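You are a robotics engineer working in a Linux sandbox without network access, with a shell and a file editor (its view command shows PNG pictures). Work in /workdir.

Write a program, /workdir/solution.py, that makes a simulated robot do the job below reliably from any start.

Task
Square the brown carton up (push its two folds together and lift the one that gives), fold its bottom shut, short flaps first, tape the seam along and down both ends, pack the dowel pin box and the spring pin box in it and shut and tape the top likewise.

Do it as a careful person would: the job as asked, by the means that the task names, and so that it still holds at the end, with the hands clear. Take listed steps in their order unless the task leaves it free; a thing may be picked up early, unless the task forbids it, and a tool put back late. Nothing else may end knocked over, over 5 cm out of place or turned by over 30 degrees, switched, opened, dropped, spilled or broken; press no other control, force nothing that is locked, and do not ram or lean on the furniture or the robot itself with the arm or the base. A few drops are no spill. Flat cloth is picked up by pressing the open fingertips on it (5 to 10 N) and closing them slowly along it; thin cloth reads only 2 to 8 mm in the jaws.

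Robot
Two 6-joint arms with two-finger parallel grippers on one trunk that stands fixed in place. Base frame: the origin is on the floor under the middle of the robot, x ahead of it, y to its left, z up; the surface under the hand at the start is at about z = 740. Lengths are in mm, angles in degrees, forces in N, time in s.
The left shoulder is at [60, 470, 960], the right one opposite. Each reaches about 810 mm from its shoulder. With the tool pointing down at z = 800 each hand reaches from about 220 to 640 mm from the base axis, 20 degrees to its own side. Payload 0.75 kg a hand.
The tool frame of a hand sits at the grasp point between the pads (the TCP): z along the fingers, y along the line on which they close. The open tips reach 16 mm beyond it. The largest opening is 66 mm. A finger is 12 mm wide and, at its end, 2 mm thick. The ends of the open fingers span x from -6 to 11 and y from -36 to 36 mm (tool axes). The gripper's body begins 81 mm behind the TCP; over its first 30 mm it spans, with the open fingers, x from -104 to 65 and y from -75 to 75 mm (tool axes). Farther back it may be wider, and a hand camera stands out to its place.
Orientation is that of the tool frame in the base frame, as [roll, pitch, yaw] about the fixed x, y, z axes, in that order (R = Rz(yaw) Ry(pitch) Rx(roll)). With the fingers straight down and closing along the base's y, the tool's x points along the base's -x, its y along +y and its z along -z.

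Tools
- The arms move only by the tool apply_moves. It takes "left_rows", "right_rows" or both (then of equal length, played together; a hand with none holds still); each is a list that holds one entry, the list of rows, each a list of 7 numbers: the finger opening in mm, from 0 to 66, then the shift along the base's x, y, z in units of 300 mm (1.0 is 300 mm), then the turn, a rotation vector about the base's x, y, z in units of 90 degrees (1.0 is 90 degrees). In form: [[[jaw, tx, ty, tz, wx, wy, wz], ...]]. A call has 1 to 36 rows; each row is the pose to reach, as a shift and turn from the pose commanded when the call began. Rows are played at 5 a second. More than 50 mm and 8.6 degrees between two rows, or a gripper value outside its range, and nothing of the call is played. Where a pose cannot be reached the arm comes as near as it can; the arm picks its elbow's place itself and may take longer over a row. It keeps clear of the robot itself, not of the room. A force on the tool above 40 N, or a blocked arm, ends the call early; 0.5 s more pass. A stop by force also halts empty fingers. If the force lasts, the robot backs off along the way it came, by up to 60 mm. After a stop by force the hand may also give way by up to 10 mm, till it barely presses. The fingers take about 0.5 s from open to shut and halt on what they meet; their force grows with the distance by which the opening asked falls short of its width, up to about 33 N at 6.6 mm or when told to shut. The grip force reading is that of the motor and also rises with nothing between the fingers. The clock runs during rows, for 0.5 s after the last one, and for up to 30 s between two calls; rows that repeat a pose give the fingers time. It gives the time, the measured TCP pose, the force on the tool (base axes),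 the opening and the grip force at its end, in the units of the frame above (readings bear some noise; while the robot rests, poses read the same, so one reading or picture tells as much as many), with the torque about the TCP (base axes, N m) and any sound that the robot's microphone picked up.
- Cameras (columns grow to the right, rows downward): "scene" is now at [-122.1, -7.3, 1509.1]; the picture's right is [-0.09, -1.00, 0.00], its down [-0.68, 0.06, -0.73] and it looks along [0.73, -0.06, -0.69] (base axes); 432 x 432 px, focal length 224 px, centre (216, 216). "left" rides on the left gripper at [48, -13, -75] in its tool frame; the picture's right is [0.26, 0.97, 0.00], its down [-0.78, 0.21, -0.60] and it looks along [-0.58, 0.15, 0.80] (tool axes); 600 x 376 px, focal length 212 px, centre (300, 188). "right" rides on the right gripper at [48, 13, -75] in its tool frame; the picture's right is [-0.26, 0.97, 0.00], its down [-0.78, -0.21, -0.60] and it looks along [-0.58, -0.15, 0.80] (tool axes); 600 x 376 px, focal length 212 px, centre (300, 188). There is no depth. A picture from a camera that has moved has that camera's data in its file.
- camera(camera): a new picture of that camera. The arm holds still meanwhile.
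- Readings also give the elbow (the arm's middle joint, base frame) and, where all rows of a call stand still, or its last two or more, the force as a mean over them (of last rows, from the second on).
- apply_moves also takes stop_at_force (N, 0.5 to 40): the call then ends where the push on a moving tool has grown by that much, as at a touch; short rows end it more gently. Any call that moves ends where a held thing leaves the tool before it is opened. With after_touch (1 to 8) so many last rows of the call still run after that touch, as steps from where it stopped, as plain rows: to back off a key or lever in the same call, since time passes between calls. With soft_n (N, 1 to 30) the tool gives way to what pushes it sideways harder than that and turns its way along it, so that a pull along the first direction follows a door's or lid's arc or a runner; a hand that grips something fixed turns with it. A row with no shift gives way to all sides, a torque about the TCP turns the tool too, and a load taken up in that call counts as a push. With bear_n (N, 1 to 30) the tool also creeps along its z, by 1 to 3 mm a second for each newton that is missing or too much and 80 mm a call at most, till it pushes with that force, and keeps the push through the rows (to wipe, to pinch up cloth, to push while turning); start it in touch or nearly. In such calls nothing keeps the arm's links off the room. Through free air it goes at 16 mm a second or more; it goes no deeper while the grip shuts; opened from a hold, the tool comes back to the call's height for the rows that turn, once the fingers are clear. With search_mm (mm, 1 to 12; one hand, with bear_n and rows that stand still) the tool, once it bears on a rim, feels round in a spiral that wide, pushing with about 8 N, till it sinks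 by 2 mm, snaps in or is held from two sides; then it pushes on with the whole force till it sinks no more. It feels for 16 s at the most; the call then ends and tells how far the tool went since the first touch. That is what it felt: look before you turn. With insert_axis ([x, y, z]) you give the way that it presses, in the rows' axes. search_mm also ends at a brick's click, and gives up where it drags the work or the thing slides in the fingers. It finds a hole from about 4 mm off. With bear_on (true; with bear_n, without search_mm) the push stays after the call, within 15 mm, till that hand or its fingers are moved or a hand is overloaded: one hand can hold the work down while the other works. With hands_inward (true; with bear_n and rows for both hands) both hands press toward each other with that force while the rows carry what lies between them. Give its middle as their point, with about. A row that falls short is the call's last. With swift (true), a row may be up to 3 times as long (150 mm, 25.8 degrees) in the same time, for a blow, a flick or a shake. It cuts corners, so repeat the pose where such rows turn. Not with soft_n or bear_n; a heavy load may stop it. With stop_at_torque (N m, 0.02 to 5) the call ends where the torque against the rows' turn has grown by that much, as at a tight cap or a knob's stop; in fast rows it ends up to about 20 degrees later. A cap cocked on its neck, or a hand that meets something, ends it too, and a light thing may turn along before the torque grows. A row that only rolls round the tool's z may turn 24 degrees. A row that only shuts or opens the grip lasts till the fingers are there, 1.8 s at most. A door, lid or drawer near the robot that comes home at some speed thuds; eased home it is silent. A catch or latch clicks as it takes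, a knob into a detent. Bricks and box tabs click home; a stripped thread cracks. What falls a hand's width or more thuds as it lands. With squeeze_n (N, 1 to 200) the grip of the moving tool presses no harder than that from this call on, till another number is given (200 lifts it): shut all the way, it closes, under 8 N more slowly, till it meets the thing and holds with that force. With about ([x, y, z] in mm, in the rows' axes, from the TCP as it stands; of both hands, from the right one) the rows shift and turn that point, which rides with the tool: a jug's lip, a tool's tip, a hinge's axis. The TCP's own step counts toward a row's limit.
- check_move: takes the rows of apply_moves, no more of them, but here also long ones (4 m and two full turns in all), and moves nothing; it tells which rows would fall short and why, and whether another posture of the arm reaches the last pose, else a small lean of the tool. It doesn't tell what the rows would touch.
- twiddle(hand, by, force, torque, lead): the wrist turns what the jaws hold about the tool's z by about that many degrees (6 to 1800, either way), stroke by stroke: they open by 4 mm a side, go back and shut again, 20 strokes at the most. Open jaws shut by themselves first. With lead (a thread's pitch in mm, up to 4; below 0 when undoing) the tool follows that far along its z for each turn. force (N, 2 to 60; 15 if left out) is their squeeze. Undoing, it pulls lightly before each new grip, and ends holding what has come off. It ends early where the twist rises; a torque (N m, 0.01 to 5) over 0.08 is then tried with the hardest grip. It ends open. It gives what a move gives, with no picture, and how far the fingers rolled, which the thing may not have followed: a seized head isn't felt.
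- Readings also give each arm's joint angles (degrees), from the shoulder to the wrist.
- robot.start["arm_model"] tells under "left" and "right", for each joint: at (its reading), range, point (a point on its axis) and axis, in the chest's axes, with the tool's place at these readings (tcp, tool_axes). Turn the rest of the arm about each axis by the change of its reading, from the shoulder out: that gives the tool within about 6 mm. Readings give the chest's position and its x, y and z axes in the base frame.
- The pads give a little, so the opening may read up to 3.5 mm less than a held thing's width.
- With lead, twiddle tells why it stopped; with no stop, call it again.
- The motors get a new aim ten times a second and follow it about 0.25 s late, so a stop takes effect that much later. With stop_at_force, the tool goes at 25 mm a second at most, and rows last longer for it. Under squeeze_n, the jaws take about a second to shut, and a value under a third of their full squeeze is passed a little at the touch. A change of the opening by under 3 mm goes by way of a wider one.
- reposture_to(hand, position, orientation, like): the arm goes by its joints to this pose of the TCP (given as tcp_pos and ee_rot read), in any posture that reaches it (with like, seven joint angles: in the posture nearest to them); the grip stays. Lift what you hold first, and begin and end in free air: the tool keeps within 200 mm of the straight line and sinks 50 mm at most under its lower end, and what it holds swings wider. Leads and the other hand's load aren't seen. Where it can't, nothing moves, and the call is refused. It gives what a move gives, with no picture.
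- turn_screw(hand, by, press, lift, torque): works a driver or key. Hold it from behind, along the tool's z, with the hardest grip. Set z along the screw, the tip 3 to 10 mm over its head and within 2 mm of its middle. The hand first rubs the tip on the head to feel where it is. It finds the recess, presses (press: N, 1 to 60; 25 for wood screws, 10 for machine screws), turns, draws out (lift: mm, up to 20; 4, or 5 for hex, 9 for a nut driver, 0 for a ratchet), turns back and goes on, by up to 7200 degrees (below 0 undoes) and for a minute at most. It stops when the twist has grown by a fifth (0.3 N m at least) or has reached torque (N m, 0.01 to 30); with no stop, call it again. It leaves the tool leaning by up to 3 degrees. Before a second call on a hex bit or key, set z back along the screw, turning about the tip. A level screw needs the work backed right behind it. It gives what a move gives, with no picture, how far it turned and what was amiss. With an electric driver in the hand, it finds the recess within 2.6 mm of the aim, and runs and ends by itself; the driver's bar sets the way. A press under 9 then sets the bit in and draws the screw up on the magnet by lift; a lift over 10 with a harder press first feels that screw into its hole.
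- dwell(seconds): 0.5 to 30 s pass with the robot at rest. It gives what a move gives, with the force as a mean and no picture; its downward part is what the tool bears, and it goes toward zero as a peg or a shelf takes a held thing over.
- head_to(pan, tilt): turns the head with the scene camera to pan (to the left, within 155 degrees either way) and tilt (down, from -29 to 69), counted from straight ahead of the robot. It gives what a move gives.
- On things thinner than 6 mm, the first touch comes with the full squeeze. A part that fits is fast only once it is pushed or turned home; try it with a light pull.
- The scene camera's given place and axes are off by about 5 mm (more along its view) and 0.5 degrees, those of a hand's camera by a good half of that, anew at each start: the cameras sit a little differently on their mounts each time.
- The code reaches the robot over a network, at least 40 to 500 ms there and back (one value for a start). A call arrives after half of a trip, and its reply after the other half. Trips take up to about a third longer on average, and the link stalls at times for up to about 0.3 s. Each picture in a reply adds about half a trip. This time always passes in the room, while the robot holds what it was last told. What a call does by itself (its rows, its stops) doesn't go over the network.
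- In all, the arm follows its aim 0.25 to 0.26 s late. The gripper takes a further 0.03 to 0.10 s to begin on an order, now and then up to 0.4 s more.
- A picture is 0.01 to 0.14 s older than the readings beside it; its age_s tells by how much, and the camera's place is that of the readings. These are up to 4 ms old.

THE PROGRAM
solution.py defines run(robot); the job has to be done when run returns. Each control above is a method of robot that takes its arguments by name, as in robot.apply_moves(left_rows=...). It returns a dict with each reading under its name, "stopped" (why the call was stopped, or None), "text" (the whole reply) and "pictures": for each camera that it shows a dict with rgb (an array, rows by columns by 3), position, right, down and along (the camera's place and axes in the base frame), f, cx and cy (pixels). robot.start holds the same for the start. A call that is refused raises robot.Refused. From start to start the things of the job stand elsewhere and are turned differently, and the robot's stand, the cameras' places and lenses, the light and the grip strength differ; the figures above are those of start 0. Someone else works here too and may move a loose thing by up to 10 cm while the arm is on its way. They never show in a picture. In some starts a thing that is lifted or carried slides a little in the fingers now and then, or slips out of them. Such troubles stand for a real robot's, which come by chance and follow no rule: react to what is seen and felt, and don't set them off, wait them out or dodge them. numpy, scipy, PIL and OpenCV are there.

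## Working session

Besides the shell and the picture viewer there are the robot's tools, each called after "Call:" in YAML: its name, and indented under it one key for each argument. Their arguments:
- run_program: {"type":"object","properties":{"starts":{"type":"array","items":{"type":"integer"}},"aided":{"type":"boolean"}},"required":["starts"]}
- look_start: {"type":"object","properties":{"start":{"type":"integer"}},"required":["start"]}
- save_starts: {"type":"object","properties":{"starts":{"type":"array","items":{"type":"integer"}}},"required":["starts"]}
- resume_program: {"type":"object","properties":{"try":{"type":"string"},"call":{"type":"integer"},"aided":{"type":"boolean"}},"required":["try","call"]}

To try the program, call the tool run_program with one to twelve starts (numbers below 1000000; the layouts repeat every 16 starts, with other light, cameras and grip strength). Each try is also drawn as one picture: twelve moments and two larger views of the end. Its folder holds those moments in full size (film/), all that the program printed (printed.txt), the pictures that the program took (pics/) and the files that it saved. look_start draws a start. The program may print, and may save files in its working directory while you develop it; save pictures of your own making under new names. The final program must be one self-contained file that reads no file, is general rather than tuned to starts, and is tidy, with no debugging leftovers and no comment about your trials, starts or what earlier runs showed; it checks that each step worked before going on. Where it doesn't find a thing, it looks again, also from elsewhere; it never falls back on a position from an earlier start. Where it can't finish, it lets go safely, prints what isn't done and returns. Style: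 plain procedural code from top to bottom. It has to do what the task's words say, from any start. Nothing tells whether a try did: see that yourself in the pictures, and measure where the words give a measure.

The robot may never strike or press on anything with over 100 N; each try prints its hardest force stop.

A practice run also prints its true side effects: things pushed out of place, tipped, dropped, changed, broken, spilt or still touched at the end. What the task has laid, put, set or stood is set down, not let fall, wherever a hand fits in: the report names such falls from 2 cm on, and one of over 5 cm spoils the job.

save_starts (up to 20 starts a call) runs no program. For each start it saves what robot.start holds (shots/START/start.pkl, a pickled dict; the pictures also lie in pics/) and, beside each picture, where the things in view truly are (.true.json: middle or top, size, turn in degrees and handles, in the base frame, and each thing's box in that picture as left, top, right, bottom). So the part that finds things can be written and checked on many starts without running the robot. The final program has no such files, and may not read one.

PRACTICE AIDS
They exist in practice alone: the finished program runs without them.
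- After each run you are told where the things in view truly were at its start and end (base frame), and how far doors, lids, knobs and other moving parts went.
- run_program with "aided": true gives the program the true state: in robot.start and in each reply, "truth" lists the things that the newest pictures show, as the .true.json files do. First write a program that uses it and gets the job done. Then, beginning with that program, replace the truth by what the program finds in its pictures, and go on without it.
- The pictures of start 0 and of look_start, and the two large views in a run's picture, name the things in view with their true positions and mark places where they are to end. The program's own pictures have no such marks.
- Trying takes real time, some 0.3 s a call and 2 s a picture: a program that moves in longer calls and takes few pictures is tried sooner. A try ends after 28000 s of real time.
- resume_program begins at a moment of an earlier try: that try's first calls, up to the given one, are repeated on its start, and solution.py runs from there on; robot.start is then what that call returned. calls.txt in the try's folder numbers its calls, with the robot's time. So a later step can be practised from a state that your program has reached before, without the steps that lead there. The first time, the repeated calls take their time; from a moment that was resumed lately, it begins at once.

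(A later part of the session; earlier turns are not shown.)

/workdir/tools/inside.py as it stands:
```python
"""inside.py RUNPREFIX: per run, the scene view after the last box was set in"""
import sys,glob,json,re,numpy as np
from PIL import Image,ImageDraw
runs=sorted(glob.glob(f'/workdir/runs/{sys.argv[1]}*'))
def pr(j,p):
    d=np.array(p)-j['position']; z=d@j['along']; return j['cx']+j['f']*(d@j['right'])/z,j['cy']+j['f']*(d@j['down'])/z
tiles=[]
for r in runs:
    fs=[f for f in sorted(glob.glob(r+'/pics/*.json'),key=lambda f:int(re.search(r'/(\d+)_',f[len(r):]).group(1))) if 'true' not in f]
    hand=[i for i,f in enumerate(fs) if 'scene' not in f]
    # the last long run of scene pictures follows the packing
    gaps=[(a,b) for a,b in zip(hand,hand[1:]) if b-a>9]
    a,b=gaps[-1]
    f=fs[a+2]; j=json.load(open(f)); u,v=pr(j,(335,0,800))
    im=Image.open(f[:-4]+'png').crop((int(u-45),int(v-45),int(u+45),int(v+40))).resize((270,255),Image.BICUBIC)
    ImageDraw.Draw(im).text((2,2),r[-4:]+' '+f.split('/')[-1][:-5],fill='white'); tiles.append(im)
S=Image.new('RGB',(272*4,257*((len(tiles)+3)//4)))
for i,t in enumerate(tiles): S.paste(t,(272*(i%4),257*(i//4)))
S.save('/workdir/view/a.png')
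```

Call:
run_program:
  starts: [1020,1021,1022,1023,1024,1025,1026,1028,1029,1032,1036,1041]

```text
start 1020: the program ran to its end; ended at 1185 s after 637 calls; force stops 0; side effects: none; picture: runs/112_start1020/film.png
truly, at the start (base frame, mm): dowel pin box middle [608.0, 69.0, 757.0], turned 130.0 degrees; brown carton inside top [316.0, 210.0, 813.0], turned -72.0 degrees; spring pin box middle [575.0, 235.0, 757.0], turned 94.0 degrees; red tape gun middle [415.0, 439.0, 769.0], turned 2.0 degrees; brown carton left top flap middle [428.0, 278.0, 748.0], turned to 0.0 degrees (shut 90.0, open 0.0); feed unit base middle [562.0, -590.0, 803.0], turned -90.0 degrees; bronze bush middle [502.0, -732.0, 757.0], turned 90.0 degrees; bronze bush middle [502.0, -448.0, 757.0], turned 90.0 degrees; brown carton front top flap middle [441.0, 251.0, 742.0], turned to 0.0 degrees (shut 90.0, open 0.0); short sleeve middle [562.0, -732.0, 763.0], turned 90.0 degrees; brown carton left wall middle [349.0, 253.0, 748.0], turned to 2.0 degrees (shut 90.0, open 0.0); feed roller middle [502.0, -788.0, 759.0], turned 90.0 degrees; feed roller middle [502.0, -392.0, 759.0], turned 90.0 degrees; feed roller middle [562.0, -788.0, 759.0], turned 90.0 degrees; toothed pulley middle [622.0, -732.0, 755.0], turned 90.0 degrees; bronze bush middle [502.0, -844.0, 757.0], turned 90.0 degrees
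truly, at the end (base frame, mm): brown carton middle [378.0, -32.0, 792.0], turned -133.0 degrees; brown carton left top flap middle [369.0, 63.0, 838.0], turned to 92.1 degrees (shut 90.0, open 0.0); brown carton right top flap middle [277.0, -32.0, 839.0], turned to 90.8 degrees (shut 90.0, open 0.0); brown carton back top flap middle [295.0, 38.0, 843.0], turned to 90.0 degrees (shut 90.0, open 0.0); brown carton front top flap middle [351.0, -7.0, 843.0], turned to 90.4 degrees (shut 90.0, open 0.0); brown carton left wall middle [392.0, 90.0, 792.0], turned to 87.9 degrees (shut 90.0, open 0.0); brown carton right wall middle [254.0, -59.0, 792.0], turned to 87.9 degrees (shut 90.0, open 0.0); brown carton back wall middle [269.0, 63.0, 792.0], turned to 92.1 degrees (shut 90.0, open 0.0)
truly, parts that move: brown carton left top flap turns from 90 (shut) to 0 (open) degrees: 0 at the start, -35 to 163.5 on the way, 92.1 at the end; brown carton front top flap turns from 90 (shut) to 0 (open) degrees: 0 at the start, -36.1 to 90.4 on the way, 90.4 at the end; brown carton left wall turns from 90 (shut) to 0 (open) degrees: 2 at the start, 2 to 132.9 on the way, 87.9 at the end; brown carton left bottom flap turns from 90 (shut) to 0 (open) degrees: 0 at the start, 0 to 159.3 on the way, 89.7 at the end; brown carton front bottom flap turns from 90 (shut) to 0 (open) degrees: 0 at the start, 0 to 90.5 on the way, 90 at the end; brown carton back top flap turns from 90 (shut) to 0 (open) degrees: 0 at the start, -97 to 90.4 on the way, 90 at the end; brown carton back wall turns from 90 (shut) to 0 (open) degrees: 178 at the start, 47.1 to 178 on the way, 92.1 at the end; brown carton back bottom flap turns from 90 (shut) to 0 (open) degrees: 0 at the start, -5.5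 to 90.5 on the way, 90 at the end
The carton is packed, shut and taped.

start 1021: the program ran to its end; ended at 1197 s after 693 calls; force stops 0; side effects: none; picture: runs/112_start1021/film.png
truly, at the start (base frame, mm): dowel pin box middle [598.0, 84.0, 757.0], turned -143.0 degrees; brown carton inside top [295.0, 67.0, 813.0], turned -102.0 degrees; spring pin box middle [577.0, -148.0, 757.0], turned 90.0 degrees; brown carton back top flap middle [395.0, -97.0, 751.0], turned to 0.0 degrees (shut 90.0, open 0.0); brown carton back wall middle [310.0, -79.0, 751.0], turned to 178.0 degrees (shut 90.0, open 0.0); brown carton left wall middle [345.0, 87.0, 748.0], turned to 2.0 degrees (shut 90.0, open 0.0); brown carton left bottom flap middle [264.0, 104.0, 748.0], turned to 0.0 degrees (shut 90.0, open 0.0); brown carton front bottom flap middle [254.0, 75.0, 742.0], turned to 0.0 degrees (shut 90.0, open 0.0); brown carton left top flap middle [425.0, 71.0, 748.0], turned to 0.0 degrees (shut 90.0, open 0.0); brown carton back bottom flap middle [226.0, -62.0, 751.0], turned to 0.0 degrees (shut 90.0, open 0.0); brown carton front top flap middle [423.0, 40.0, 742.0], turned to 0.0 degrees (shut 90.0, open 0.0); red tape gun middle [425.0, 292.0, 769.0], turned 2.0 degrees; bronze bush middle [502.0, -486.0, 757.0], turned 90.0 degrees
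truly, at the end (base frame, mm): brown carton middle [374.0, -36.0, 792.0], turned -132.0 degrees; brown carton left top flap middle [365.0, 58.0, 839.0], turned to 90.3 degrees (shut 90.0, open 0.0); brown carton right top flap middle [273.0, -38.0, 838.0], turned to 91.7 degrees (shut 90.0, open 0.0); brown carton front top flap middle [348.0, -12.0, 843.0], turned to 90.3 degrees (shut 90.0, open 0.0); brown carton back top flap middle [290.0, 32.0, 843.0], turned to 90.0 degrees (shut 90.0, open 0.0); brown carton left wall middle [387.0, 85.0, 792.0], turned to 87.2 degrees (shut 90.0, open 0.0); brown carton right wall middle [250.0, -65.0, 792.0], turned to 87.2 degrees (shut 90.0, open 0.0); brown carton back wall middle [264.0, 56.0, 792.0], turned to 92.8 degrees (shut 90.0, open 0.0); red tape gun middle [425.0, 292.0, 769.0], turned 3.0 degrees
truly, parts that move: brown carton back top flap turns from 90 (shut) to 0 (open) degrees: 0 at the start, -93.6 to 90.4 on the way, 90 at the end; brown carton back wall turns from 90 (shut) to 0 (open) degrees: 178 at the start, 45.3 to 178 on the way, 92.8 at the end; brown carton left wall turns from 90 (shut) to 0 (open) degrees: 2 at the start, 2 to 134.7 on the way, 87.2 at the end; brown carton left bottom flap turns from 90 (shut) to 0 (open) degrees: 0 at the start, 0 to 159.4 on the way, 89.7 at the end; brown carton front bottom flap turns from 90 (shut) to 0 (open) degrees: 0 at the start, 0 to 90.4 on the way, 90 at the end; brown carton left top flap turns from 90 (shut) to 0 (open) degrees: 0 at the start, -33.9 to 151.2 on the way, 90.3 at the end; brown carton back bottom flap turns from 90 (shut) to 0 (open) degrees: 0 at the start, -7 to 90.5 on the way, 90 at the end; brown carton front top flap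 turns from 90 (shut) to 0 (open) degrees: 0 at the start, -35.9 to 90.4 on the way, 90.3 at the end
The carton is packed, shut and taped.

start 1022: the program ran to its end; ended at 1314 s after 638 calls; force stops 0; side effects: none; picture: runs/112_start1022/film.png
truly, at the start (base frame, mm): dowel pin box middle [625.0, 69.0, 757.0], turned -4.0 degrees; brown carton inside top [361.0, 162.0, 813.0], turned -99.0 degrees; spring pin box middle [610.0, -81.0, 757.0], turned 18.0 degrees; feed unit base middle [562.0, -690.0, 803.0], turned -90.0 degrees; feed roller middle [502.0, -492.0, 759.0], turned 90.0 degrees; brown carton left bottom flap middle [328.0, 197.0, 748.0], turned to 0.0 degrees (shut 90.0, open 0.0); brown carton front bottom flap middle [320.0, 168.0, 742.0], turned to 0.0 degrees (shut 90.0, open 0.0); short sleeve middle [562.0, -832.0, 763.0], turned 90.0 degrees; brown carton left wall middle [410.0, 185.0, 748.0], turned to 2.0 degrees (shut 90.0, open 0.0); feed roller middle [502.0, -888.0, 759.0], turned 90.0 degrees; feed roller middle [562.0, -492.0, 759.0], turned 90.0 degrees; bronze bush middle [502.0, -436.0, 757.0], turned 90.0 degrees; brown carton back bottom flap middle [299.0, 30.0, 751.0], turned to 0.0 degrees (shut 90.0, open 0.0); toothed pulley middle [622.0, -548.0, 755.0], turned 90.0 degrees; brown carton back wall middle [384.0, 17.0, 751.0], turned to 178.0 degrees (shut 90.0, open 0.0); kitting board middle [592.0, -492.0, 756.0], turned -90.0 degrees
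truly, at the end (base frame, mm): brown carton middle [374.0, -47.0, 792.0], turned -137.0 degrees; brown carton left top flap middle [372.0, 48.0, 838.0], turned to 92.3 degrees (shut 90.0, open 0.0); brown carton right top flap middle [274.0, -41.0, 839.0], turned to 90.7 degrees (shut 90.0, open 0.0); brown carton front top flap middle [350.0, -21.0, 843.0], turned to 90.4 degrees (shut 90.0, open 0.0); brown carton back top flap middle [296.0, 27.0, 843.0], turned to 89.9 degrees (shut 90.0, open 0.0); brown carton left wall middle [396.0, 73.0, 792.0], turned to 87.6 degrees (shut 90.0, open 0.0); brown carton right wall middle [249.0, -67.0, 792.0], turned to 87.6 degrees (shut 90.0, open 0.0); brown carton back wall middle [271.0, 53.0, 792.0], turned to 92.4 degrees (shut 90.0, open 0.0); red tape gun middle [432.0, 346.0, 769.0], turned 1.0 degrees
truly, parts that move: brown carton left bottom flap turns from 90 (shut) to 0 (open) degrees: 0 at the start, 0 to 159.3 on the way, 89.7 at the end; brown carton front bottom flap turns from 90 (shut) to 0 (open) degrees: 0 at the start, 0 to 90.5 on the way, 90 at the end; brown carton left wall turns from 90 (shut) to 0 (open) degrees: 2 at the start, 2 to 134.8 on the way, 87.6 at the end; brown carton back bottom flap turns from 90 (shut) to 0 (open) degrees: 0 at the start, -6.4 to 90.4 on the way, 90 at the end; brown carton back wall turns from 90 (shut) to 0 (open) degrees: 178 at the start, 45.2 to 178 on the way, 92.4 at the end; brown carton left top flap turns from 90 (shut) to 0 (open) degrees: 0 at the start, -37 to 159.8 on the way, 92.3 at the end; brown carton front top flap turns from 90 (shut) to 0 (open) degrees: 0 at the start, -33 to 90.4 on the way, 90.4 at the end; brown carton back top flap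 turns from 90 (shut) to 0 (open) degrees: 0 at the start, -97.1 to 90.4 on the way, 89.9 at the end
The carton is packed, shut and taped.

start 1023: the program ran to its end; ended at 1310 s after 655 calls; force stops 0; side effects: none; picture: runs/112_start1023/film.png
truly, at the start (base frame, mm): dowel pin box middle [588.0, 194.0, 757.0], turned -9.0 degrees; brown carton inside top [343.0, 121.0, 813.0], turned -56.0 degrees; spring pin box middle [557.0, -144.0, 757.0], turned 173.0 degrees; red tape gun middle [452.0, 336.0, 769.0], turned -1.0 degrees; brown carton left top flap middle [432.0, 217.0, 748.0], turned to 0.0 degrees (shut 90.0, open 0.0); brown carton back bottom flap middle [386.0, -18.0, 751.0], turned to 0.0 degrees (shut 90.0, open 0.0); brown carton left wall middle [363.0, 171.0, 748.0], turned to 2.0 degrees (shut 90.0, open 0.0); brown carton front top flap middle [452.0, 194.0, 742.0], turned to 0.0 degrees (shut 90.0, open 0.0); brown carton front bottom flap middle [308.0, 98.0, 742.0], turned to 0.0 degrees (shut 90.0, open 0.0); brown carton left bottom flap middle [295.0, 125.0, 748.0], turned to 0.0 degrees (shut 90.0, open 0.0); brown carton back wall middle [458.0, 30.0, 751.0], turned to 178.0 degrees (shut 90.0, open 0.0); brown carton back top flap middle [530.0, 78.0, 751.0], turned to 0.0 degrees (shut 90.0, open 0.0)
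truly, at the end (base frame, mm): brown carton middle [380.0, -49.0, 792.0], turned -136.0 degrees; brown carton left top flap middle [377.0, 45.0, 839.0], turned to 90.5 degrees (shut 90.0, open 0.0); brown carton back top flap middle [301.0, 25.0, 843.0], turned to 90.0 degrees (shut 90.0, open 0.0); brown carton front top flap middle [355.0, -23.0, 843.0], turned to 90.4 degrees (shut 90.0, open 0.0); brown carton right top flap middle [279.0, -44.0, 838.0], turned to 91.6 degrees (shut 90.0, open 0.0); brown carton left wall middle [402.0, 71.0, 792.0], turned to 87.4 degrees (shut 90.0, open 0.0); brown carton back wall middle [276.0, 51.0, 792.0], turned to 92.6 degrees (shut 90.0, open 0.0); brown carton right wall middle [254.0, -69.0, 792.0], turned to 87.4 degrees (shut 90.0, open 0.0); red tape gun middle [455.0, 347.0, 769.0], turned -1.0 degrees
truly, parts that move: brown carton left top flap turns from 90 (shut) to 0 (open) degrees: 0 at the start, -39.3 to 155.2 on the way, 90.5 at the end; brown carton back bottom flap turns from 90 (shut) to 0 (open) degrees: 0 at the start, -7.3 to 90.5 on the way, 90 at the end; brown carton left wall turns from 90 (shut) to 0 (open) degrees: 2 at the start, 2 to 134 on the way, 87.4 at the end; brown carton front top flap turns from 90 (shut) to 0 (open) degrees: 0 at the start, -35.4 to 90.4 on the way, 90.4 at the end; brown carton front bottom flap turns from 90 (shut) to 0 (open) degrees: 0 at the start, 0 to 90.4 on the way, 90 at the end; brown carton left bottom flap turns from 90 (shut) to 0 (open) degrees: 0 at the start, 0 to 160 on the way, 89.7 at the end; brown carton back wall turns from 90 (shut) to 0 (open) degrees: 178 at the start, 46 to 178 on the way, 92.6 at the end; brown carton back top flap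 turns from 90 (shut) to 0 (open) degrees: 0 at the start, -96.9 to 90.4 on the way, 90 at the end
The carton is packed, shut and taped.

start 1024: the program ran to its end; ended at 1257 s after 676 calls; force stops 0; side effects: none; picture: runs/112_start1024/film.png
truly, at the start (base frame, mm): dowel pin box middle [597.0, 88.0, 757.0], turned 96.0 degrees; brown carton inside top [357.0, -32.0, 813.0], turned -101.0 degrees; spring pin box middle [580.0, -133.0, 757.0], turned 153.0 degrees; brown carton back bottom flap middle [289.0, -161.0, 751.0], turned to 0.0 degrees (shut 90.0, open 0.0); brown carton back wall middle [374.0, -177.0, 751.0], turned to 178.0 degrees (shut 90.0, open 0.0); brown carton front bottom flap middle [316.0, -24.0, 742.0], turned to 0.0 degrees (shut 90.0, open 0.0); brown carton back top flap middle [459.0, -194.0, 751.0], turned to 0.0 degrees (shut 90.0, open 0.0); brown carton left bottom flap middle [326.0, 5.0, 748.0], turned to 0.0 degrees (shut 90.0, open 0.0); brown carton left wall middle [407.0, -10.0, 748.0], turned to 2.0 degrees (shut 90.0, open 0.0); brown carton front top flap middle [486.0, -56.0, 742.0], turned to 0.0 degrees (shut 90.0, open 0.0); brown carton left top flap middle [487.0, -26.0, 748.0], turned to 0.0 degrees (shut 90.0, open 0.0)
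truly, at the end (base frame, mm): brown carton middle [381.0, -35.0, 792.0], turned -132.0 degrees; brown carton left top flap middle [371.0, 59.0, 838.0], turned to 91.3 degrees (shut 90.0, open 0.0); brown carton right top flap middle [280.0, -37.0, 839.0], turned to 90.4 degrees (shut 90.0, open 0.0); brown carton back top flap middle [297.0, 33.0, 843.0], turned to 89.9 degrees (shut 90.0, open 0.0); brown carton front top flap middle [354.0, -11.0, 843.0], turned to 90.4 degrees (shut 90.0, open 0.0); brown carton left wall middle [393.0, 87.0, 792.0], turned to 87.5 degrees (shut 90.0, open 0.0); brown carton right wall middle [257.0, -65.0, 792.0], turned to 87.5 degrees (shut 90.0, open 0.0); brown carton back wall middle [270.0, 57.0, 792.0], turned to 92.5 degrees (shut 90.0, open 0.0); red tape gun middle [427.0, 244.0, 769.0], turned 1.0 degrees
truly, parts that move: brown carton back bottom flap turns from 90 (shut) to 0 (open) degrees: 0 at the start, -7 to 90.6 on the way, 90 at the end; brown carton back wall turns from 90 (shut) to 0 (open) degrees: 178 at the start, 45 to 178 on the way, 92.5 at the end; brown carton front bottom flap turns from 90 (shut) to 0 (open) degrees: 0 at the start, 0 to 90.4 on the way, 90 at the end; brown carton back top flap turns from 90 (shut) to 0 (open) degrees: 0 at the start, -101.5 to 90.4 on the way, 89.9 at the end; brown carton left bottom flap turns from 90 (shut) to 0 (open) degrees: 0 at the start, 0 to 159.7 on the way, 89.7 at the end; brown carton left wall turns from 90 (shut) to 0 (open) degrees: 2 at the start, 2 to 135 on the way, 87.5 at the end; brown carton front top flap turns from 90 (shut) to 0 (open) degrees: 0 at the start, -36.4 to 90.4 on the way, 90.4 at the end; brown carton left top flap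 turns from 90 (shut) to 0 (open) degrees: 0 at the start, -38.1 to 155.2 on the way, 91.3 at the end
The carton is packed, shut and taped.

start 1025: the program ran to its end; ended at 1492 s after 729 calls; force stops 0; side effects: none; picture: runs/112_start1025/film.png
truly, at the start (base frame, mm): brown carton middle [377.0, -40.0, 742.0], turned -90.0 degrees; dowel pin box middle [626.0, -119.0, 757.0], turned 172.0 degrees; brown carton inside top [332.0, -40.0, 813.0], turned -90.0 degrees; spring pin box middle [625.0, -216.0, 757.0], turned -158.0 degrees; red tape gun middle [415.0, 139.0, 769.0], turned 2.0 degrees; brown carton back wall middle [376.0, -180.0, 751.0], turned to 178.0 degrees (shut 90.0, open 0.0); brown carton left wall middle [376.0, -10.0, 748.0], turned to 2.0 degrees (shut 90.0, open 0.0); brown carton left bottom flap middle [294.0, -10.0, 748.0], turned to 0.0 degrees (shut 90.0, open 0.0); brown carton back top flap middle [463.0, -180.0, 751.0], turned to 0.0 degrees (shut 90.0, open 0.0); brown carton back bottom flap middle [290.0, -180.0, 751.0], turned to 0.0 degrees (shut 90.0, open 0.0); brown carton front bottom flap middle [290.0, -40.0, 742.0], turned to 0.0 degrees (shut 90.0, open 0.0); brown carton left top flap middle [459.0, -10.0, 748.0], turned to 0.0 degrees (shut 90.0, open 0.0); brown carton front top flap middle [463.0, -40.0, 742.0], turned to 0.0 degrees (shut 90.0, open 0.0); bronze bush middle [502.0, -636.0, 757.0], turned 90.0 degrees
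truly, at the end (base frame, mm): brown carton middle [413.0, -99.0, 792.0], turned -95.0 degrees; brown carton front top flap middle [378.0, -96.0, 843.0], turned to 90.3 degrees (shut 90.0, open 0.0); brown carton back top flap middle [305.0, -97.0, 843.0], turned to 89.8 degrees (shut 90.0, open 0.0); red tape gun middle [405.0, 140.0, 769.0], turned 1.0 degrees; brown carton back wall middle [270.0, -94.0, 792.0], turned to 92.8 degrees (shut 90.0, open 0.0); brown carton left wall middle [350.0, 5.0, 792.0], turned to 87.2 degrees (shut 90.0, open 0.0)
truly, parts that move: brown carton back wall turns from 90 (shut) to 0 (open) degrees: 178 at the start, 48.2 to 178 on the way, 92.8 at the end; brown carton left wall turns from 90 (shut) to 0 (open) degrees: 2 at the start, 2 to 131.8 on the way, 87.2 at the end; brown carton left bottom flap turns from 90 (shut) to 0 (open) degrees: 0 at the start, 0 to 162.8 on the way, 89.7 at the end; brown carton back top flap turns from 90 (shut) to 0 (open) degrees: 0 at the start, -97 to 90.4 on the way, 89.8 at the end; brown carton back bottom flap turns from 90 (shut) to 0 (open) degrees: 0 at the start, -7.3 to 90.5 on the way, 90 at the end; brown carton front bottom flap turns from 90 (shut) to 0 (open) degrees: 0 at the start, 0 to 90.5 on the way, 90 at the end; brown carton left top flap turns from 90 (shut) to 0 (open) degrees: 0 at the start, -39.4 to 144.1 on the way, 90 at the end; brown carton front top flap turns from 90 (shut) to 0 (open) degrees: 0 at the start, -35.5 to 90.4 on the way, 90.3 at the end
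The carton is packed, shut and taped.

start 1026: the program ran to its end; ended at 1251 s after 649 calls; force stops 0; side effects: none; picture: runs/112_start1026/film.png
truly, at the start (base frame, mm): brown carton middle [350.0, 57.0, 742.0], turned -98.0 degrees; dowel pin box middle [594.0, 161.0, 757.0], turned 121.0 degrees; brown carton inside top [306.0, 63.0, 813.0], turned -98.0 degrees; spring pin box middle [483.0, -173.0, 757.0], turned 66.0 degrees; brown carton back wall middle [331.0, -82.0, 751.0], turned to 178.0 degrees (shut 90.0, open 0.0); brown carton back top flap middle [416.0, -94.0, 751.0], turned to 0.0 degrees (shut 90.0, open 0.0); brown carton back bottom flap middle [245.0, -70.0, 751.0], turned to 0.0 degrees (shut 90.0, open 0.0); brown carton front top flap middle [436.0, 45.0, 742.0], turned to 0.0 degrees (shut 90.0, open 0.0); brown carton left wall middle [354.0, 87.0, 748.0], turned to 2.0 degrees (shut 90.0, open 0.0); brown carton front bottom flap middle [265.0, 69.0, 742.0], turned to 0.0 degrees (shut 90.0, open 0.0); red tape gun middle [415.0, 339.0, 769.0], turned 2.0 degrees; brown carton left top flap middle [436.0, 75.0, 748.0], turned to 0.0 degrees (shut 90.0, open 0.0); brown carton left bottom flap middle [273.0, 98.0, 748.0], turned to 0.0 degrees (shut 90.0, open 0.0)
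truly, at the end (base frame, mm): brown carton middle [379.0, -33.0, 792.0], turned -132.0 degrees; brown carton left top flap middle [369.0, 62.0, 839.0], turned to 90.0 degrees (shut 90.0, open 0.0); brown carton back top flap middle [295.0, 36.0, 843.0], turned to 89.9 degrees (shut 90.0, open 0.0); brown carton right top flap middle [279.0, -35.0, 839.0], turned to 90.0 degrees (shut 90.0, open 0.0); brown carton front top flap middle [352.0, -9.0, 843.0], turned to 90.3 degrees (shut 90.0, open 0.0); brown carton left wall middle [392.0, 89.0, 792.0], turned to 87.9 degrees (shut 90.0, open 0.0); brown carton right wall middle [255.0, -62.0, 792.0], turned to 87.9 degrees (shut 90.0, open 0.0); brown carton back wall middle [269.0, 60.0, 792.0], turned to 92.1 degrees (shut 90.0, open 0.0); red tape gun middle [411.0, 343.0, 769.0], turned 2.0 degrees
truly, parts that move: brown carton back wall turns from 90 (shut) to 0 (open) degrees: 178 at the start, 50.5 to 178 on the way, 92.1 at the end; brown carton back top flap turns from 90 (shut) to 0 (open) degrees: 0 at the start, -96.8 to 90.4 on the way, 89.9 at the end; brown carton back bottom flap turns from 90 (shut) to 0 (open) degrees: 0 at the start, -6.7 to 90.4 on the way, 90 at the end; brown carton front top flap turns from 90 (shut) to 0 (open) degrees: 0 at the start, -32.7 to 90.4 on the way, 90.3 at the end; brown carton left wall turns from 90 (shut) to 0 (open) degrees: 2 at the start, 2 to 129.4 on the way, 87.9 at the end; brown carton front bottom flap turns from 90 (shut) to 0 (open) degrees: 0 at the start, -1.5 to 90.4 on the way, 90 at the end; brown carton left top flap turns from 90 (shut) to 0 (open) degrees: 0 at the start, -33.4 to 161.9 on the way, 90 at the end; brown carton left bottom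 flap turns from 90 (shut) to 0 (open) degrees: 0 at the start, 0 to 157.9 on the way, 89.7 at the end
The carton is packed, shut and taped.

start 1028: the program ran to its end; ended at 1281 s after 647 calls; force stops 0; side effects: none; picture: runs/112_start1028/film.png
truly, at the start (base frame, mm): dowel pin box middle [615.0, 125.0, 757.0], turned 81.0 degrees; brown carton inside top [332.0, 110.0, 813.0], turned -90.0 degrees; spring pin box middle [554.0, -173.0, 757.0], turned 53.0 degrees; brown carton left wall middle [376.0, 140.0, 748.0], turned to 2.0 degrees (shut 90.0, open 0.0); red tape gun middle [415.0, 289.0, 769.0], turned 2.0 degrees; brown carton left bottom flap middle [294.0, 140.0, 748.0], turned to 0.0 degrees (shut 90.0, open 0.0); brown carton left top flap middle [459.0, 140.0, 748.0], turned to 0.0 degrees (shut 90.0, open 0.0); brown carton front bottom flap middle [290.0, 110.0, 742.0], turned to 0.0 degrees (shut 90.0, open 0.0); bronze bush middle [502.0, -598.0, 757.0], turned 90.0 degrees; brown carton front top flap middle [463.0, 110.0, 742.0], turned to 0.0 degrees (shut 90.0, open 0.0); feed roller middle [502.0, -542.0, 759.0], turned 90.0 degrees; short sleeve middle [562.0, -598.0, 763.0], turned 90.0 degrees; feed unit base middle [562.0, -740.0, 803.0], turned -90.0 degrees; bronze bush middle [502.0, -486.0, 757.0], turned 90.0 degrees; brown carton back wall middle [377.0, -30.0, 751.0], turned to 178.0 degrees (shut 90.0, open 0.0); brown carton back bottom flap middle [290.0, -30.0, 751.0], turned to 0.0 degrees (shut 90.0, open 0.0)
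truly, at the end (base frame, mm): brown carton middle [386.0, -54.0, 792.0], turned -137.0 degrees; brown carton left top flap middle [384.0, 41.0, 838.0], turned to 92.2 degrees (shut 90.0, open 0.0); brown carton back top flap middle [308.0, 22.0, 843.0], turned to 89.9 degrees (shut 90.0, open 0.0); brown carton right top flap middle [286.0, -47.0, 839.0], turned to 90.7 degrees (shut 90.0, open 0.0); brown carton front top flap middle [362.0, -27.0, 843.0], turned to 90.4 degrees (shut 90.0, open 0.0); brown carton left wall middle [409.0, 67.0, 792.0], turned to 87.7 degrees (shut 90.0, open 0.0); brown carton back wall middle [284.0, 48.0, 792.0], turned to 92.3 degrees (shut 90.0, open 0.0); brown carton right wall middle [260.0, -72.0, 792.0], turned to 87.7 degrees (shut 90.0, open 0.0); red tape gun middle [421.0, 299.0, 769.0], turned 1.0 degrees
truly, parts that move: brown carton left wall turns from 90 (shut) to 0 (open) degrees: 2 at the start, 2 to 134.2 on the way, 87.7 at the end; brown carton left bottom flap turns from 90 (shut) to 0 (open) degrees: 0 at the start, 0 to 164.2 on the way, 89.7 at the end; brown carton left top flap turns from 90 (shut) to 0 (open) degrees: 0 at the start, -34.7 to 159.2 on the way, 92.2 at the end; brown carton front bottom flap turns from 90 (shut) to 0 (open) degrees: 0 at the start, 0 to 90.5 on the way, 90 at the end; brown carton front top flap turns from 90 (shut) to 0 (open) degrees: 0 at the start, -35.7 to 90.4 on the way, 90.4 at the end; brown carton back wall turns from 90 (shut) to 0 (open) degrees: 178 at the start, 45.8 to 178 on the way, 92.3 at the end; brown carton back bottom flap turns from 90 (shut) to 0 (open) degrees: 0 at the start, -7.7 to 90.5 on the way, 90 at the end; brown carton back top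 flap turns from 90 (shut) to 0 (open) degrees: 0 at the start, -97 to 90.4 on the way, 89.9 at the end
The carton is packed, shut and taped.

start 1029: the program ran to its end; ended at 1247 s after 637 calls; force stops 0; side effects: none; picture: runs/112_start1029/film.png
truly, at the start (base frame, mm): brown carton middle [377.0, 60.0, 742.0], turned -90.0 degrees; dowel pin box middle [586.0, 10.0, 757.0], turned -95.0 degrees; brown carton inside top [332.0, 60.0, 813.0], turned -90.0 degrees; spring pin box middle [627.0, -136.0, 757.0], turned 40.0 degrees; red tape gun middle [415.0, 239.0, 769.0], turned 2.0 degrees; brown carton left wall middle [376.0, 90.0, 748.0], turned to 2.0 degrees (shut 90.0, open 0.0); brown carton left bottom flap middle [294.0, 90.0, 748.0], turned to 0.0 degrees (shut 90.0, open 0.0); brown carton back bottom flap middle [290.0, -80.0, 751.0], turned to 0.0 degrees (shut 90.0, open 0.0); brown carton left top flap middle [459.0, 90.0, 748.0], turned to 0.0 degrees (shut 90.0, open 0.0); brown carton back wall middle [376.0, -80.0, 751.0], turned to 178.0 degrees (shut 90.0, open 0.0); brown carton front bottom flap middle [290.0, 60.0, 742.0], turned to 0.0 degrees (shut 90.0, open 0.0); brown carton front top flap middle [463.0, 60.0, 742.0], turned to 0.0 degrees (shut 90.0, open 0.0); brown carton back top flap middle [463.0, -80.0, 751.0], turned to 0.0 degrees (shut 90.0, open 0.0)
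truly, at the end (base frame, mm): brown carton middle [385.0, -49.0, 792.0], turned -137.0 degrees; brown carton left top flap middle [383.0, 46.0, 837.0], turned to 93.8 degrees (shut 90.0, open 0.0); brown carton back top flap middle [307.0, 26.0, 843.0], turned to 90.0 degrees (shut 90.0, open 0.0); brown carton right top flap middle [284.0, -42.0, 837.0], turned to 92.9 degrees (shut 90.0, open 0.0); brown carton front top flap middle [361.0, -23.0, 843.0], turned to 90.5 degrees (shut 90.0, open 0.0); brown carton left wall middle [408.0, 71.0, 792.0], turned to 87.4 degrees (shut 90.0, open 0.0); brown carton back wall middle [283.0, 52.0, 792.0], turned to 92.6 degrees (shut 90.0, open 0.0); brown carton right wall middle [259.0, -68.0, 792.0], turned to 87.4 degrees (shut 90.0, open 0.0); red tape gun middle [420.0, 247.0, 769.0], turned 1.0 degrees
truly, parts that move: brown carton left wall turns from 90 (shut) to 0 (open) degrees: 2 at the start, 2 to 135 on the way, 87.4 at the end; brown carton left bottom flap turns from 90 (shut) to 0 (open) degrees: 0 at the start, 0 to 161.9 on the way, 89.7 at the end; brown carton back bottom flap turns from 90 (shut) to 0 (open) degrees: 0 at the start, -6.3 to 90.5 on the way, 90 at the end; brown carton left top flap turns from 90 (shut) to 0 (open) degrees: 0 at the start, -35 to 160.4 on the way, 93.8 at the end; brown carton back wall turns from 90 (shut) to 0 (open) degrees: 178 at the start, 45 to 178 on the way, 92.6 at the end; brown carton front bottom flap turns from 90 (shut) to 0 (open) degrees: 0 at the start, 0 to 90.5 on the way, 90 at the end; brown carton front top flap turns from 90 (shut) to 0 (open) degrees: 0 at the start, -33.3 to 90.5 on the way, 90.5 at the end; brown carton back top flap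 turns from 90 (shut) to 0 (open) degrees: 0 at the start, -97.1 to 90.5 on the way, 90 at the end
The carton is packed, shut and taped.

start 1032: the program ran to its end; ended at 1125 s after 641 calls; force stops 0; side effects: none; picture: runs/112_start1032/film.png
truly, at the start (base frame, mm): brown carton middle [372.0, -6.0, 742.0], turned -80.0 degrees; dowel pin box middle [594.0, 82.0, 757.0], turned -163.0 degrees; brown carton inside top [328.0, -14.0, 813.0], turned -80.0 degrees; spring pin box middle [585.0, -166.0, 757.0], turned -99.0 degrees; red tape gun middle [440.0, 243.0, 769.0], turned 1.0 degrees; brown carton left top flap middle [448.0, 38.0, 748.0], turned to 0.0 degrees (shut 90.0, open 0.0); brown carton back bottom flap middle [312.0, -159.0, 751.0], turned to 0.0 degrees (shut 90.0, open 0.0); brown carton left wall middle [367.0, 24.0, 748.0], turned to 2.0 degrees (shut 90.0, open 0.0); brown carton back wall middle [397.0, -144.0, 751.0], turned to 178.0 degrees (shut 90.0, open 0.0); brown carton front top flap middle [457.0, 9.0, 742.0], turned to 0.0 degrees (shut 90.0, open 0.0); brown carton left bottom flap middle [286.0, 9.0, 748.0], turned to 0.0 degrees (shut 90.0, open 0.0); brown carton back top flap middle [482.0, -128.0, 751.0], turned to 0.0 degrees (shut 90.0, open 0.0); brown carton front bottom flap middle [287.0, -22.0, 742.0], turned to 0.0 degrees (shut 90.0, open 0.0)
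truly, at the end (base frame, mm): brown carton middle [383.0, -48.0, 792.0], turned -137.0 degrees; brown carton left top flap middle [382.0, 47.0, 836.0], turned to 94.5 degrees (shut 90.0, open 0.0); brown carton back top flap middle [306.0, 27.0, 843.0], turned to 90.0 degrees (shut 90.0, open 0.0); brown carton front top flap middle [359.0, -21.0, 843.0], turned to 90.5 degrees (shut 90.0, open 0.0); brown carton right top flap middle [283.0, -41.0, 837.0], turned to 92.7 degrees (shut 90.0, open 0.0); brown carton left wall middle [407.0, 72.0, 792.0], turned to 87.2 degrees (shut 90.0, open 0.0); brown carton back wall middle [281.0, 54.0, 792.0], turned to 92.8 degrees (shut 90.0, open 0.0); brown carton right wall middle [257.0, -66.0, 792.0], turned to 87.2 degrees (shut 90.0, open 0.0); red tape gun middle [442.0, 251.0, 769.0], turned 0.0 degrees
truly, parts that move: brown carton left top flap turns from 90 (shut) to 0 (open) degrees: 0 at the start, -38.4 to 166.7 on the way, 94.5 at the end; brown carton back bottom flap turns from 90 (shut) to 0 (open) degrees: 0 at the start, -6.6 to 90.5 on the way, 90 at the end; brown carton left wall turns from 90 (shut) to 0 (open) degrees: 2 at the start, 2 to 135 on the way, 87.2 at the end; brown carton back wall turns from 90 (shut) to 0 (open) degrees: 178 at the start, 45 to 178 on the way, 92.8 at the end; brown carton front top flap turns from 90 (shut) to 0 (open) degrees: 0 at the start, -34.2 to 90.5 on the way, 90.5 at the end; brown carton left bottom flap turns from 90 (shut) to 0 (open) degrees: 0 at the start, 0 to 163.6 on the way, 89.7 at the end; brown carton back top flap turns from 90 (shut) to 0 (open) degrees: 0 at the start, -97.1 to 90.4 on the way, 90 at the end; brown carton front bottom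 flap turns from 90 (shut) to 0 (open) degrees: 0 at the start, 0 to 90.7 on the way, 90 at the end
The carton is packed, shut and taped.

start 1036: the program ran to its end; ended at 1122 s after 627 calls; force stops 0; side effects: none; picture: runs/112_start1036/film.png
truly, at the start (base frame, mm): dowel pin box middle [608.0, 70.0, 757.0], turned 131.0 degrees; brown carton inside top [316.0, 210.0, 813.0], turned -72.0 degrees; spring pin box middle [575.0, 235.0, 757.0], turned 94.0 degrees; brown carton left wall middle [349.0, 253.0, 748.0], turned to 2.0 degrees (shut 90.0, open 0.0); feed unit base middle [562.0, -590.0, 803.0], turned -90.0 degrees; bronze bush middle [502.0, -732.0, 757.0], turned 90.0 degrees; bronze bush middle [502.0, -448.0, 757.0], turned 90.0 degrees; brown carton left bottom flap middle [271.0, 227.0, 748.0], turned to 0.0 degrees (shut 90.0, open 0.0); brown carton left top flap middle [428.0, 278.0, 748.0], turned to 0.0 degrees (shut 90.0, open 0.0); red tape gun middle [415.0, 439.0, 769.0], turned 2.0 degrees; brown carton front bottom flap middle [277.0, 197.0, 742.0], turned to 0.0 degrees (shut 90.0, open 0.0); short sleeve middle [562.0, -732.0, 763.0], turned 90.0 degrees; short sleeve middle [562.0, -448.0, 763.0], turned 90.0 degrees; brown carton front top flap middle [441.0, 251.0, 742.0], turned to 0.0 degrees (shut 90.0, open 0.0); feed roller middle [502.0, -788.0, 759.0], turned 90.0 degrees; feed roller middle [502.0, -392.0, 759.0], turned 90.0 degrees
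truly, at the end (base frame, mm): brown carton middle [376.0, -44.0, 792.0], turned -136.0 degrees; brown carton left top flap middle [372.0, 52.0, 838.0], turned to 91.7 degrees (shut 90.0, open 0.0); brown carton back top flap middle [297.0, 31.0, 843.0], turned to 90.0 degrees (shut 90.0, open 0.0); brown carton right top flap middle [276.0, -39.0, 839.0], turned to 90.7 degrees (shut 90.0, open 0.0); brown carton front top flap middle [351.0, -18.0, 843.0], turned to 90.4 degrees (shut 90.0, open 0.0); brown carton left wall middle [397.0, 78.0, 792.0], turned to 88.3 degrees (shut 90.0, open 0.0); brown carton right wall middle [251.0, -65.0, 792.0], turned to 88.3 degrees (shut 90.0, open 0.0); brown carton back wall middle [272.0, 56.0, 792.0], turned to 91.7 degrees (shut 90.0, open 0.0)
truly, parts that move: brown carton left wall turns from 90 (shut) to 0 (open) degrees: 2 at the start, 2 to 135 on the way, 88.3 at the end; brown carton left bottom flap turns from 90 (shut) to 0 (open) degrees: 0 at the start, 0 to 163.1 on the way, 89.7 at the end; brown carton left top flap turns from 90 (shut) to 0 (open) degrees: 0 at the start, -36.4 to 157.8 on the way, 91.7 at the end; brown carton front bottom flap turns from 90 (shut) to 0 (open) degrees: 0 at the start, -1.5 to 90.6 on the way, 90 at the end; brown carton front top flap turns from 90 (shut) to 0 (open) degrees: 0 at the start, -34.9 to 90.4 on the way, 90.4 at the end; brown carton back top flap turns from 90 (shut) to 0 (open) degrees: 0 at the start, -97 to 90.4 on the way, 90 at the end; brown carton back wall turns from 90 (shut) to 0 (open) degrees: 178 at the start, 45 to 178 on the way, 91.7 at the end; brown carton back bottom flap turns from 90 (shut) to 0 (open) degrees: 0 at the start,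 -5.1 to 90.4 on the way, 90 at the end
The carton is packed, shut and taped.

start 1041: the program ran to its end; ended at 1385 s after 739 calls; force stops 0; side effects: none; picture: runs/112_start1041/film.png
truly, at the start (base frame, mm): dowel pin box middle [626.0, -119.0, 757.0], turned 172.0 degrees; brown carton inside top [332.0, -40.0, 813.0], turned -90.0 degrees; spring pin box middle [625.0, -216.0, 757.0], turned -158.0 degrees; brown carton left wall middle [377.0, -10.0, 748.0], turned to 2.0 degrees (shut 90.0, open 0.0); red tape gun middle [415.0, 139.0, 769.0], turned 2.0 degrees; brown carton left bottom flap middle [294.0, -10.0, 748.0], turned to 0.0 degrees (shut 90.0, open 0.0); brown carton back wall middle [377.0, -180.0, 751.0], turned to 178.0 degrees (shut 90.0, open 0.0); brown carton back bottom flap middle [290.0, -180.0, 751.0], turned to 0.0 degrees (shut 90.0, open 0.0); brown carton left top flap middle [459.0, -10.0, 748.0], turned to 0.0 degrees (shut 90.0, open 0.0); brown carton front bottom flap middle [290.0, -40.0, 742.0], turned to 0.0 degrees (shut 90.0, open 0.0); brown carton back top flap middle [463.0, -180.0, 751.0], turned to 0.0 degrees (shut 90.0, open 0.0); brown carton front top flap middle [463.0, -40.0, 742.0], turned to 0.0 degrees (shut 90.0, open 0.0)
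truly, at the end (base frame, mm): brown carton middle [416.0, -99.0, 792.0], turned -95.0 degrees; brown carton front top flap middle [380.0, -96.0, 843.0], turned to 90.3 degrees (shut 90.0, open 0.0); brown carton back top flap middle [308.0, -97.0, 843.0], turned to 90.0 degrees (shut 90.0, open 0.0); red tape gun middle [403.0, 145.0, 769.0], turned 0.0 degrees; brown carton back wall middle [272.0, -94.0, 792.0], turned to 92.7 degrees (shut 90.0, open 0.0); brown carton left wall middle [352.0, 5.0, 792.0], turned to 87.3 degrees (shut 90.0, open 0.0)
truly, parts that move: brown carton left wall turns from 90 (shut) to 0 (open) degrees: 2 at the start, 2 to 135 on the way, 87.3 at the end; brown carton left bottom flap turns from 90 (shut) to 0 (open) degrees: 0 at the start, 0 to 161.9 on the way, 89.7 at the end; brown carton back wall turns from 90 (shut) to 0 (open) degrees: 178 at the start, 45 to 178 on the way, 92.7 at the end; brown carton back bottom flap turns from 90 (shut) to 0 (open) degrees: 0 at the start, -7.2 to 90.5 on the way, 90 at the end; brown carton left top flap turns from 90 (shut) to 0 (open) degrees: 0 at the start, -42.1 to 144.2 on the way, 90 at the end; brown carton front bottom flap turns from 90 (shut) to 0 (open) degrees: 0 at the start, 0 to 90.4 on the way, 90 at the end; brown carton back top flap turns from 90 (shut) to 0 (open) degrees: 0 at the start, -97 to 90.5 on the way, 90 at the end; brown carton front top flap turns from 90 (shut) to 0 (open) degrees: 0 at the start, -34.9 to 90.4 on the way, 90.3 at the end
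The carton is packed, shut and taped.
```

```bash
cd /workdir && cp solution.py final_112.py && python tools/ends.py 112 0 6 && cp view/a.png view/e1.png && python tools/ends.py 112 6 6 && cp view/a.png view/e2.png && python tools/inside.py 112 && cp view/a.png view/i2.png && sed 's/f=fs\[a+2\]/f=fs[a+1]/' tools/inside.py > tools/first.py && python tools/first.py 112 && python -c "
from PIL import Image
a=Image.open('view/a.png');b=Image.open('view/i2.png');w,h=a.size;w=int(w*.62);h=int(h*.62)
S=Image.new('RGB',(2*w+10,h));S.paste(a.resize((w,h)),(0,0));S.paste(b.resize((w,h)),(w+10,0));S.save('view/a.png')"
```

```text
(950, 1212)
(950, 1212)
```

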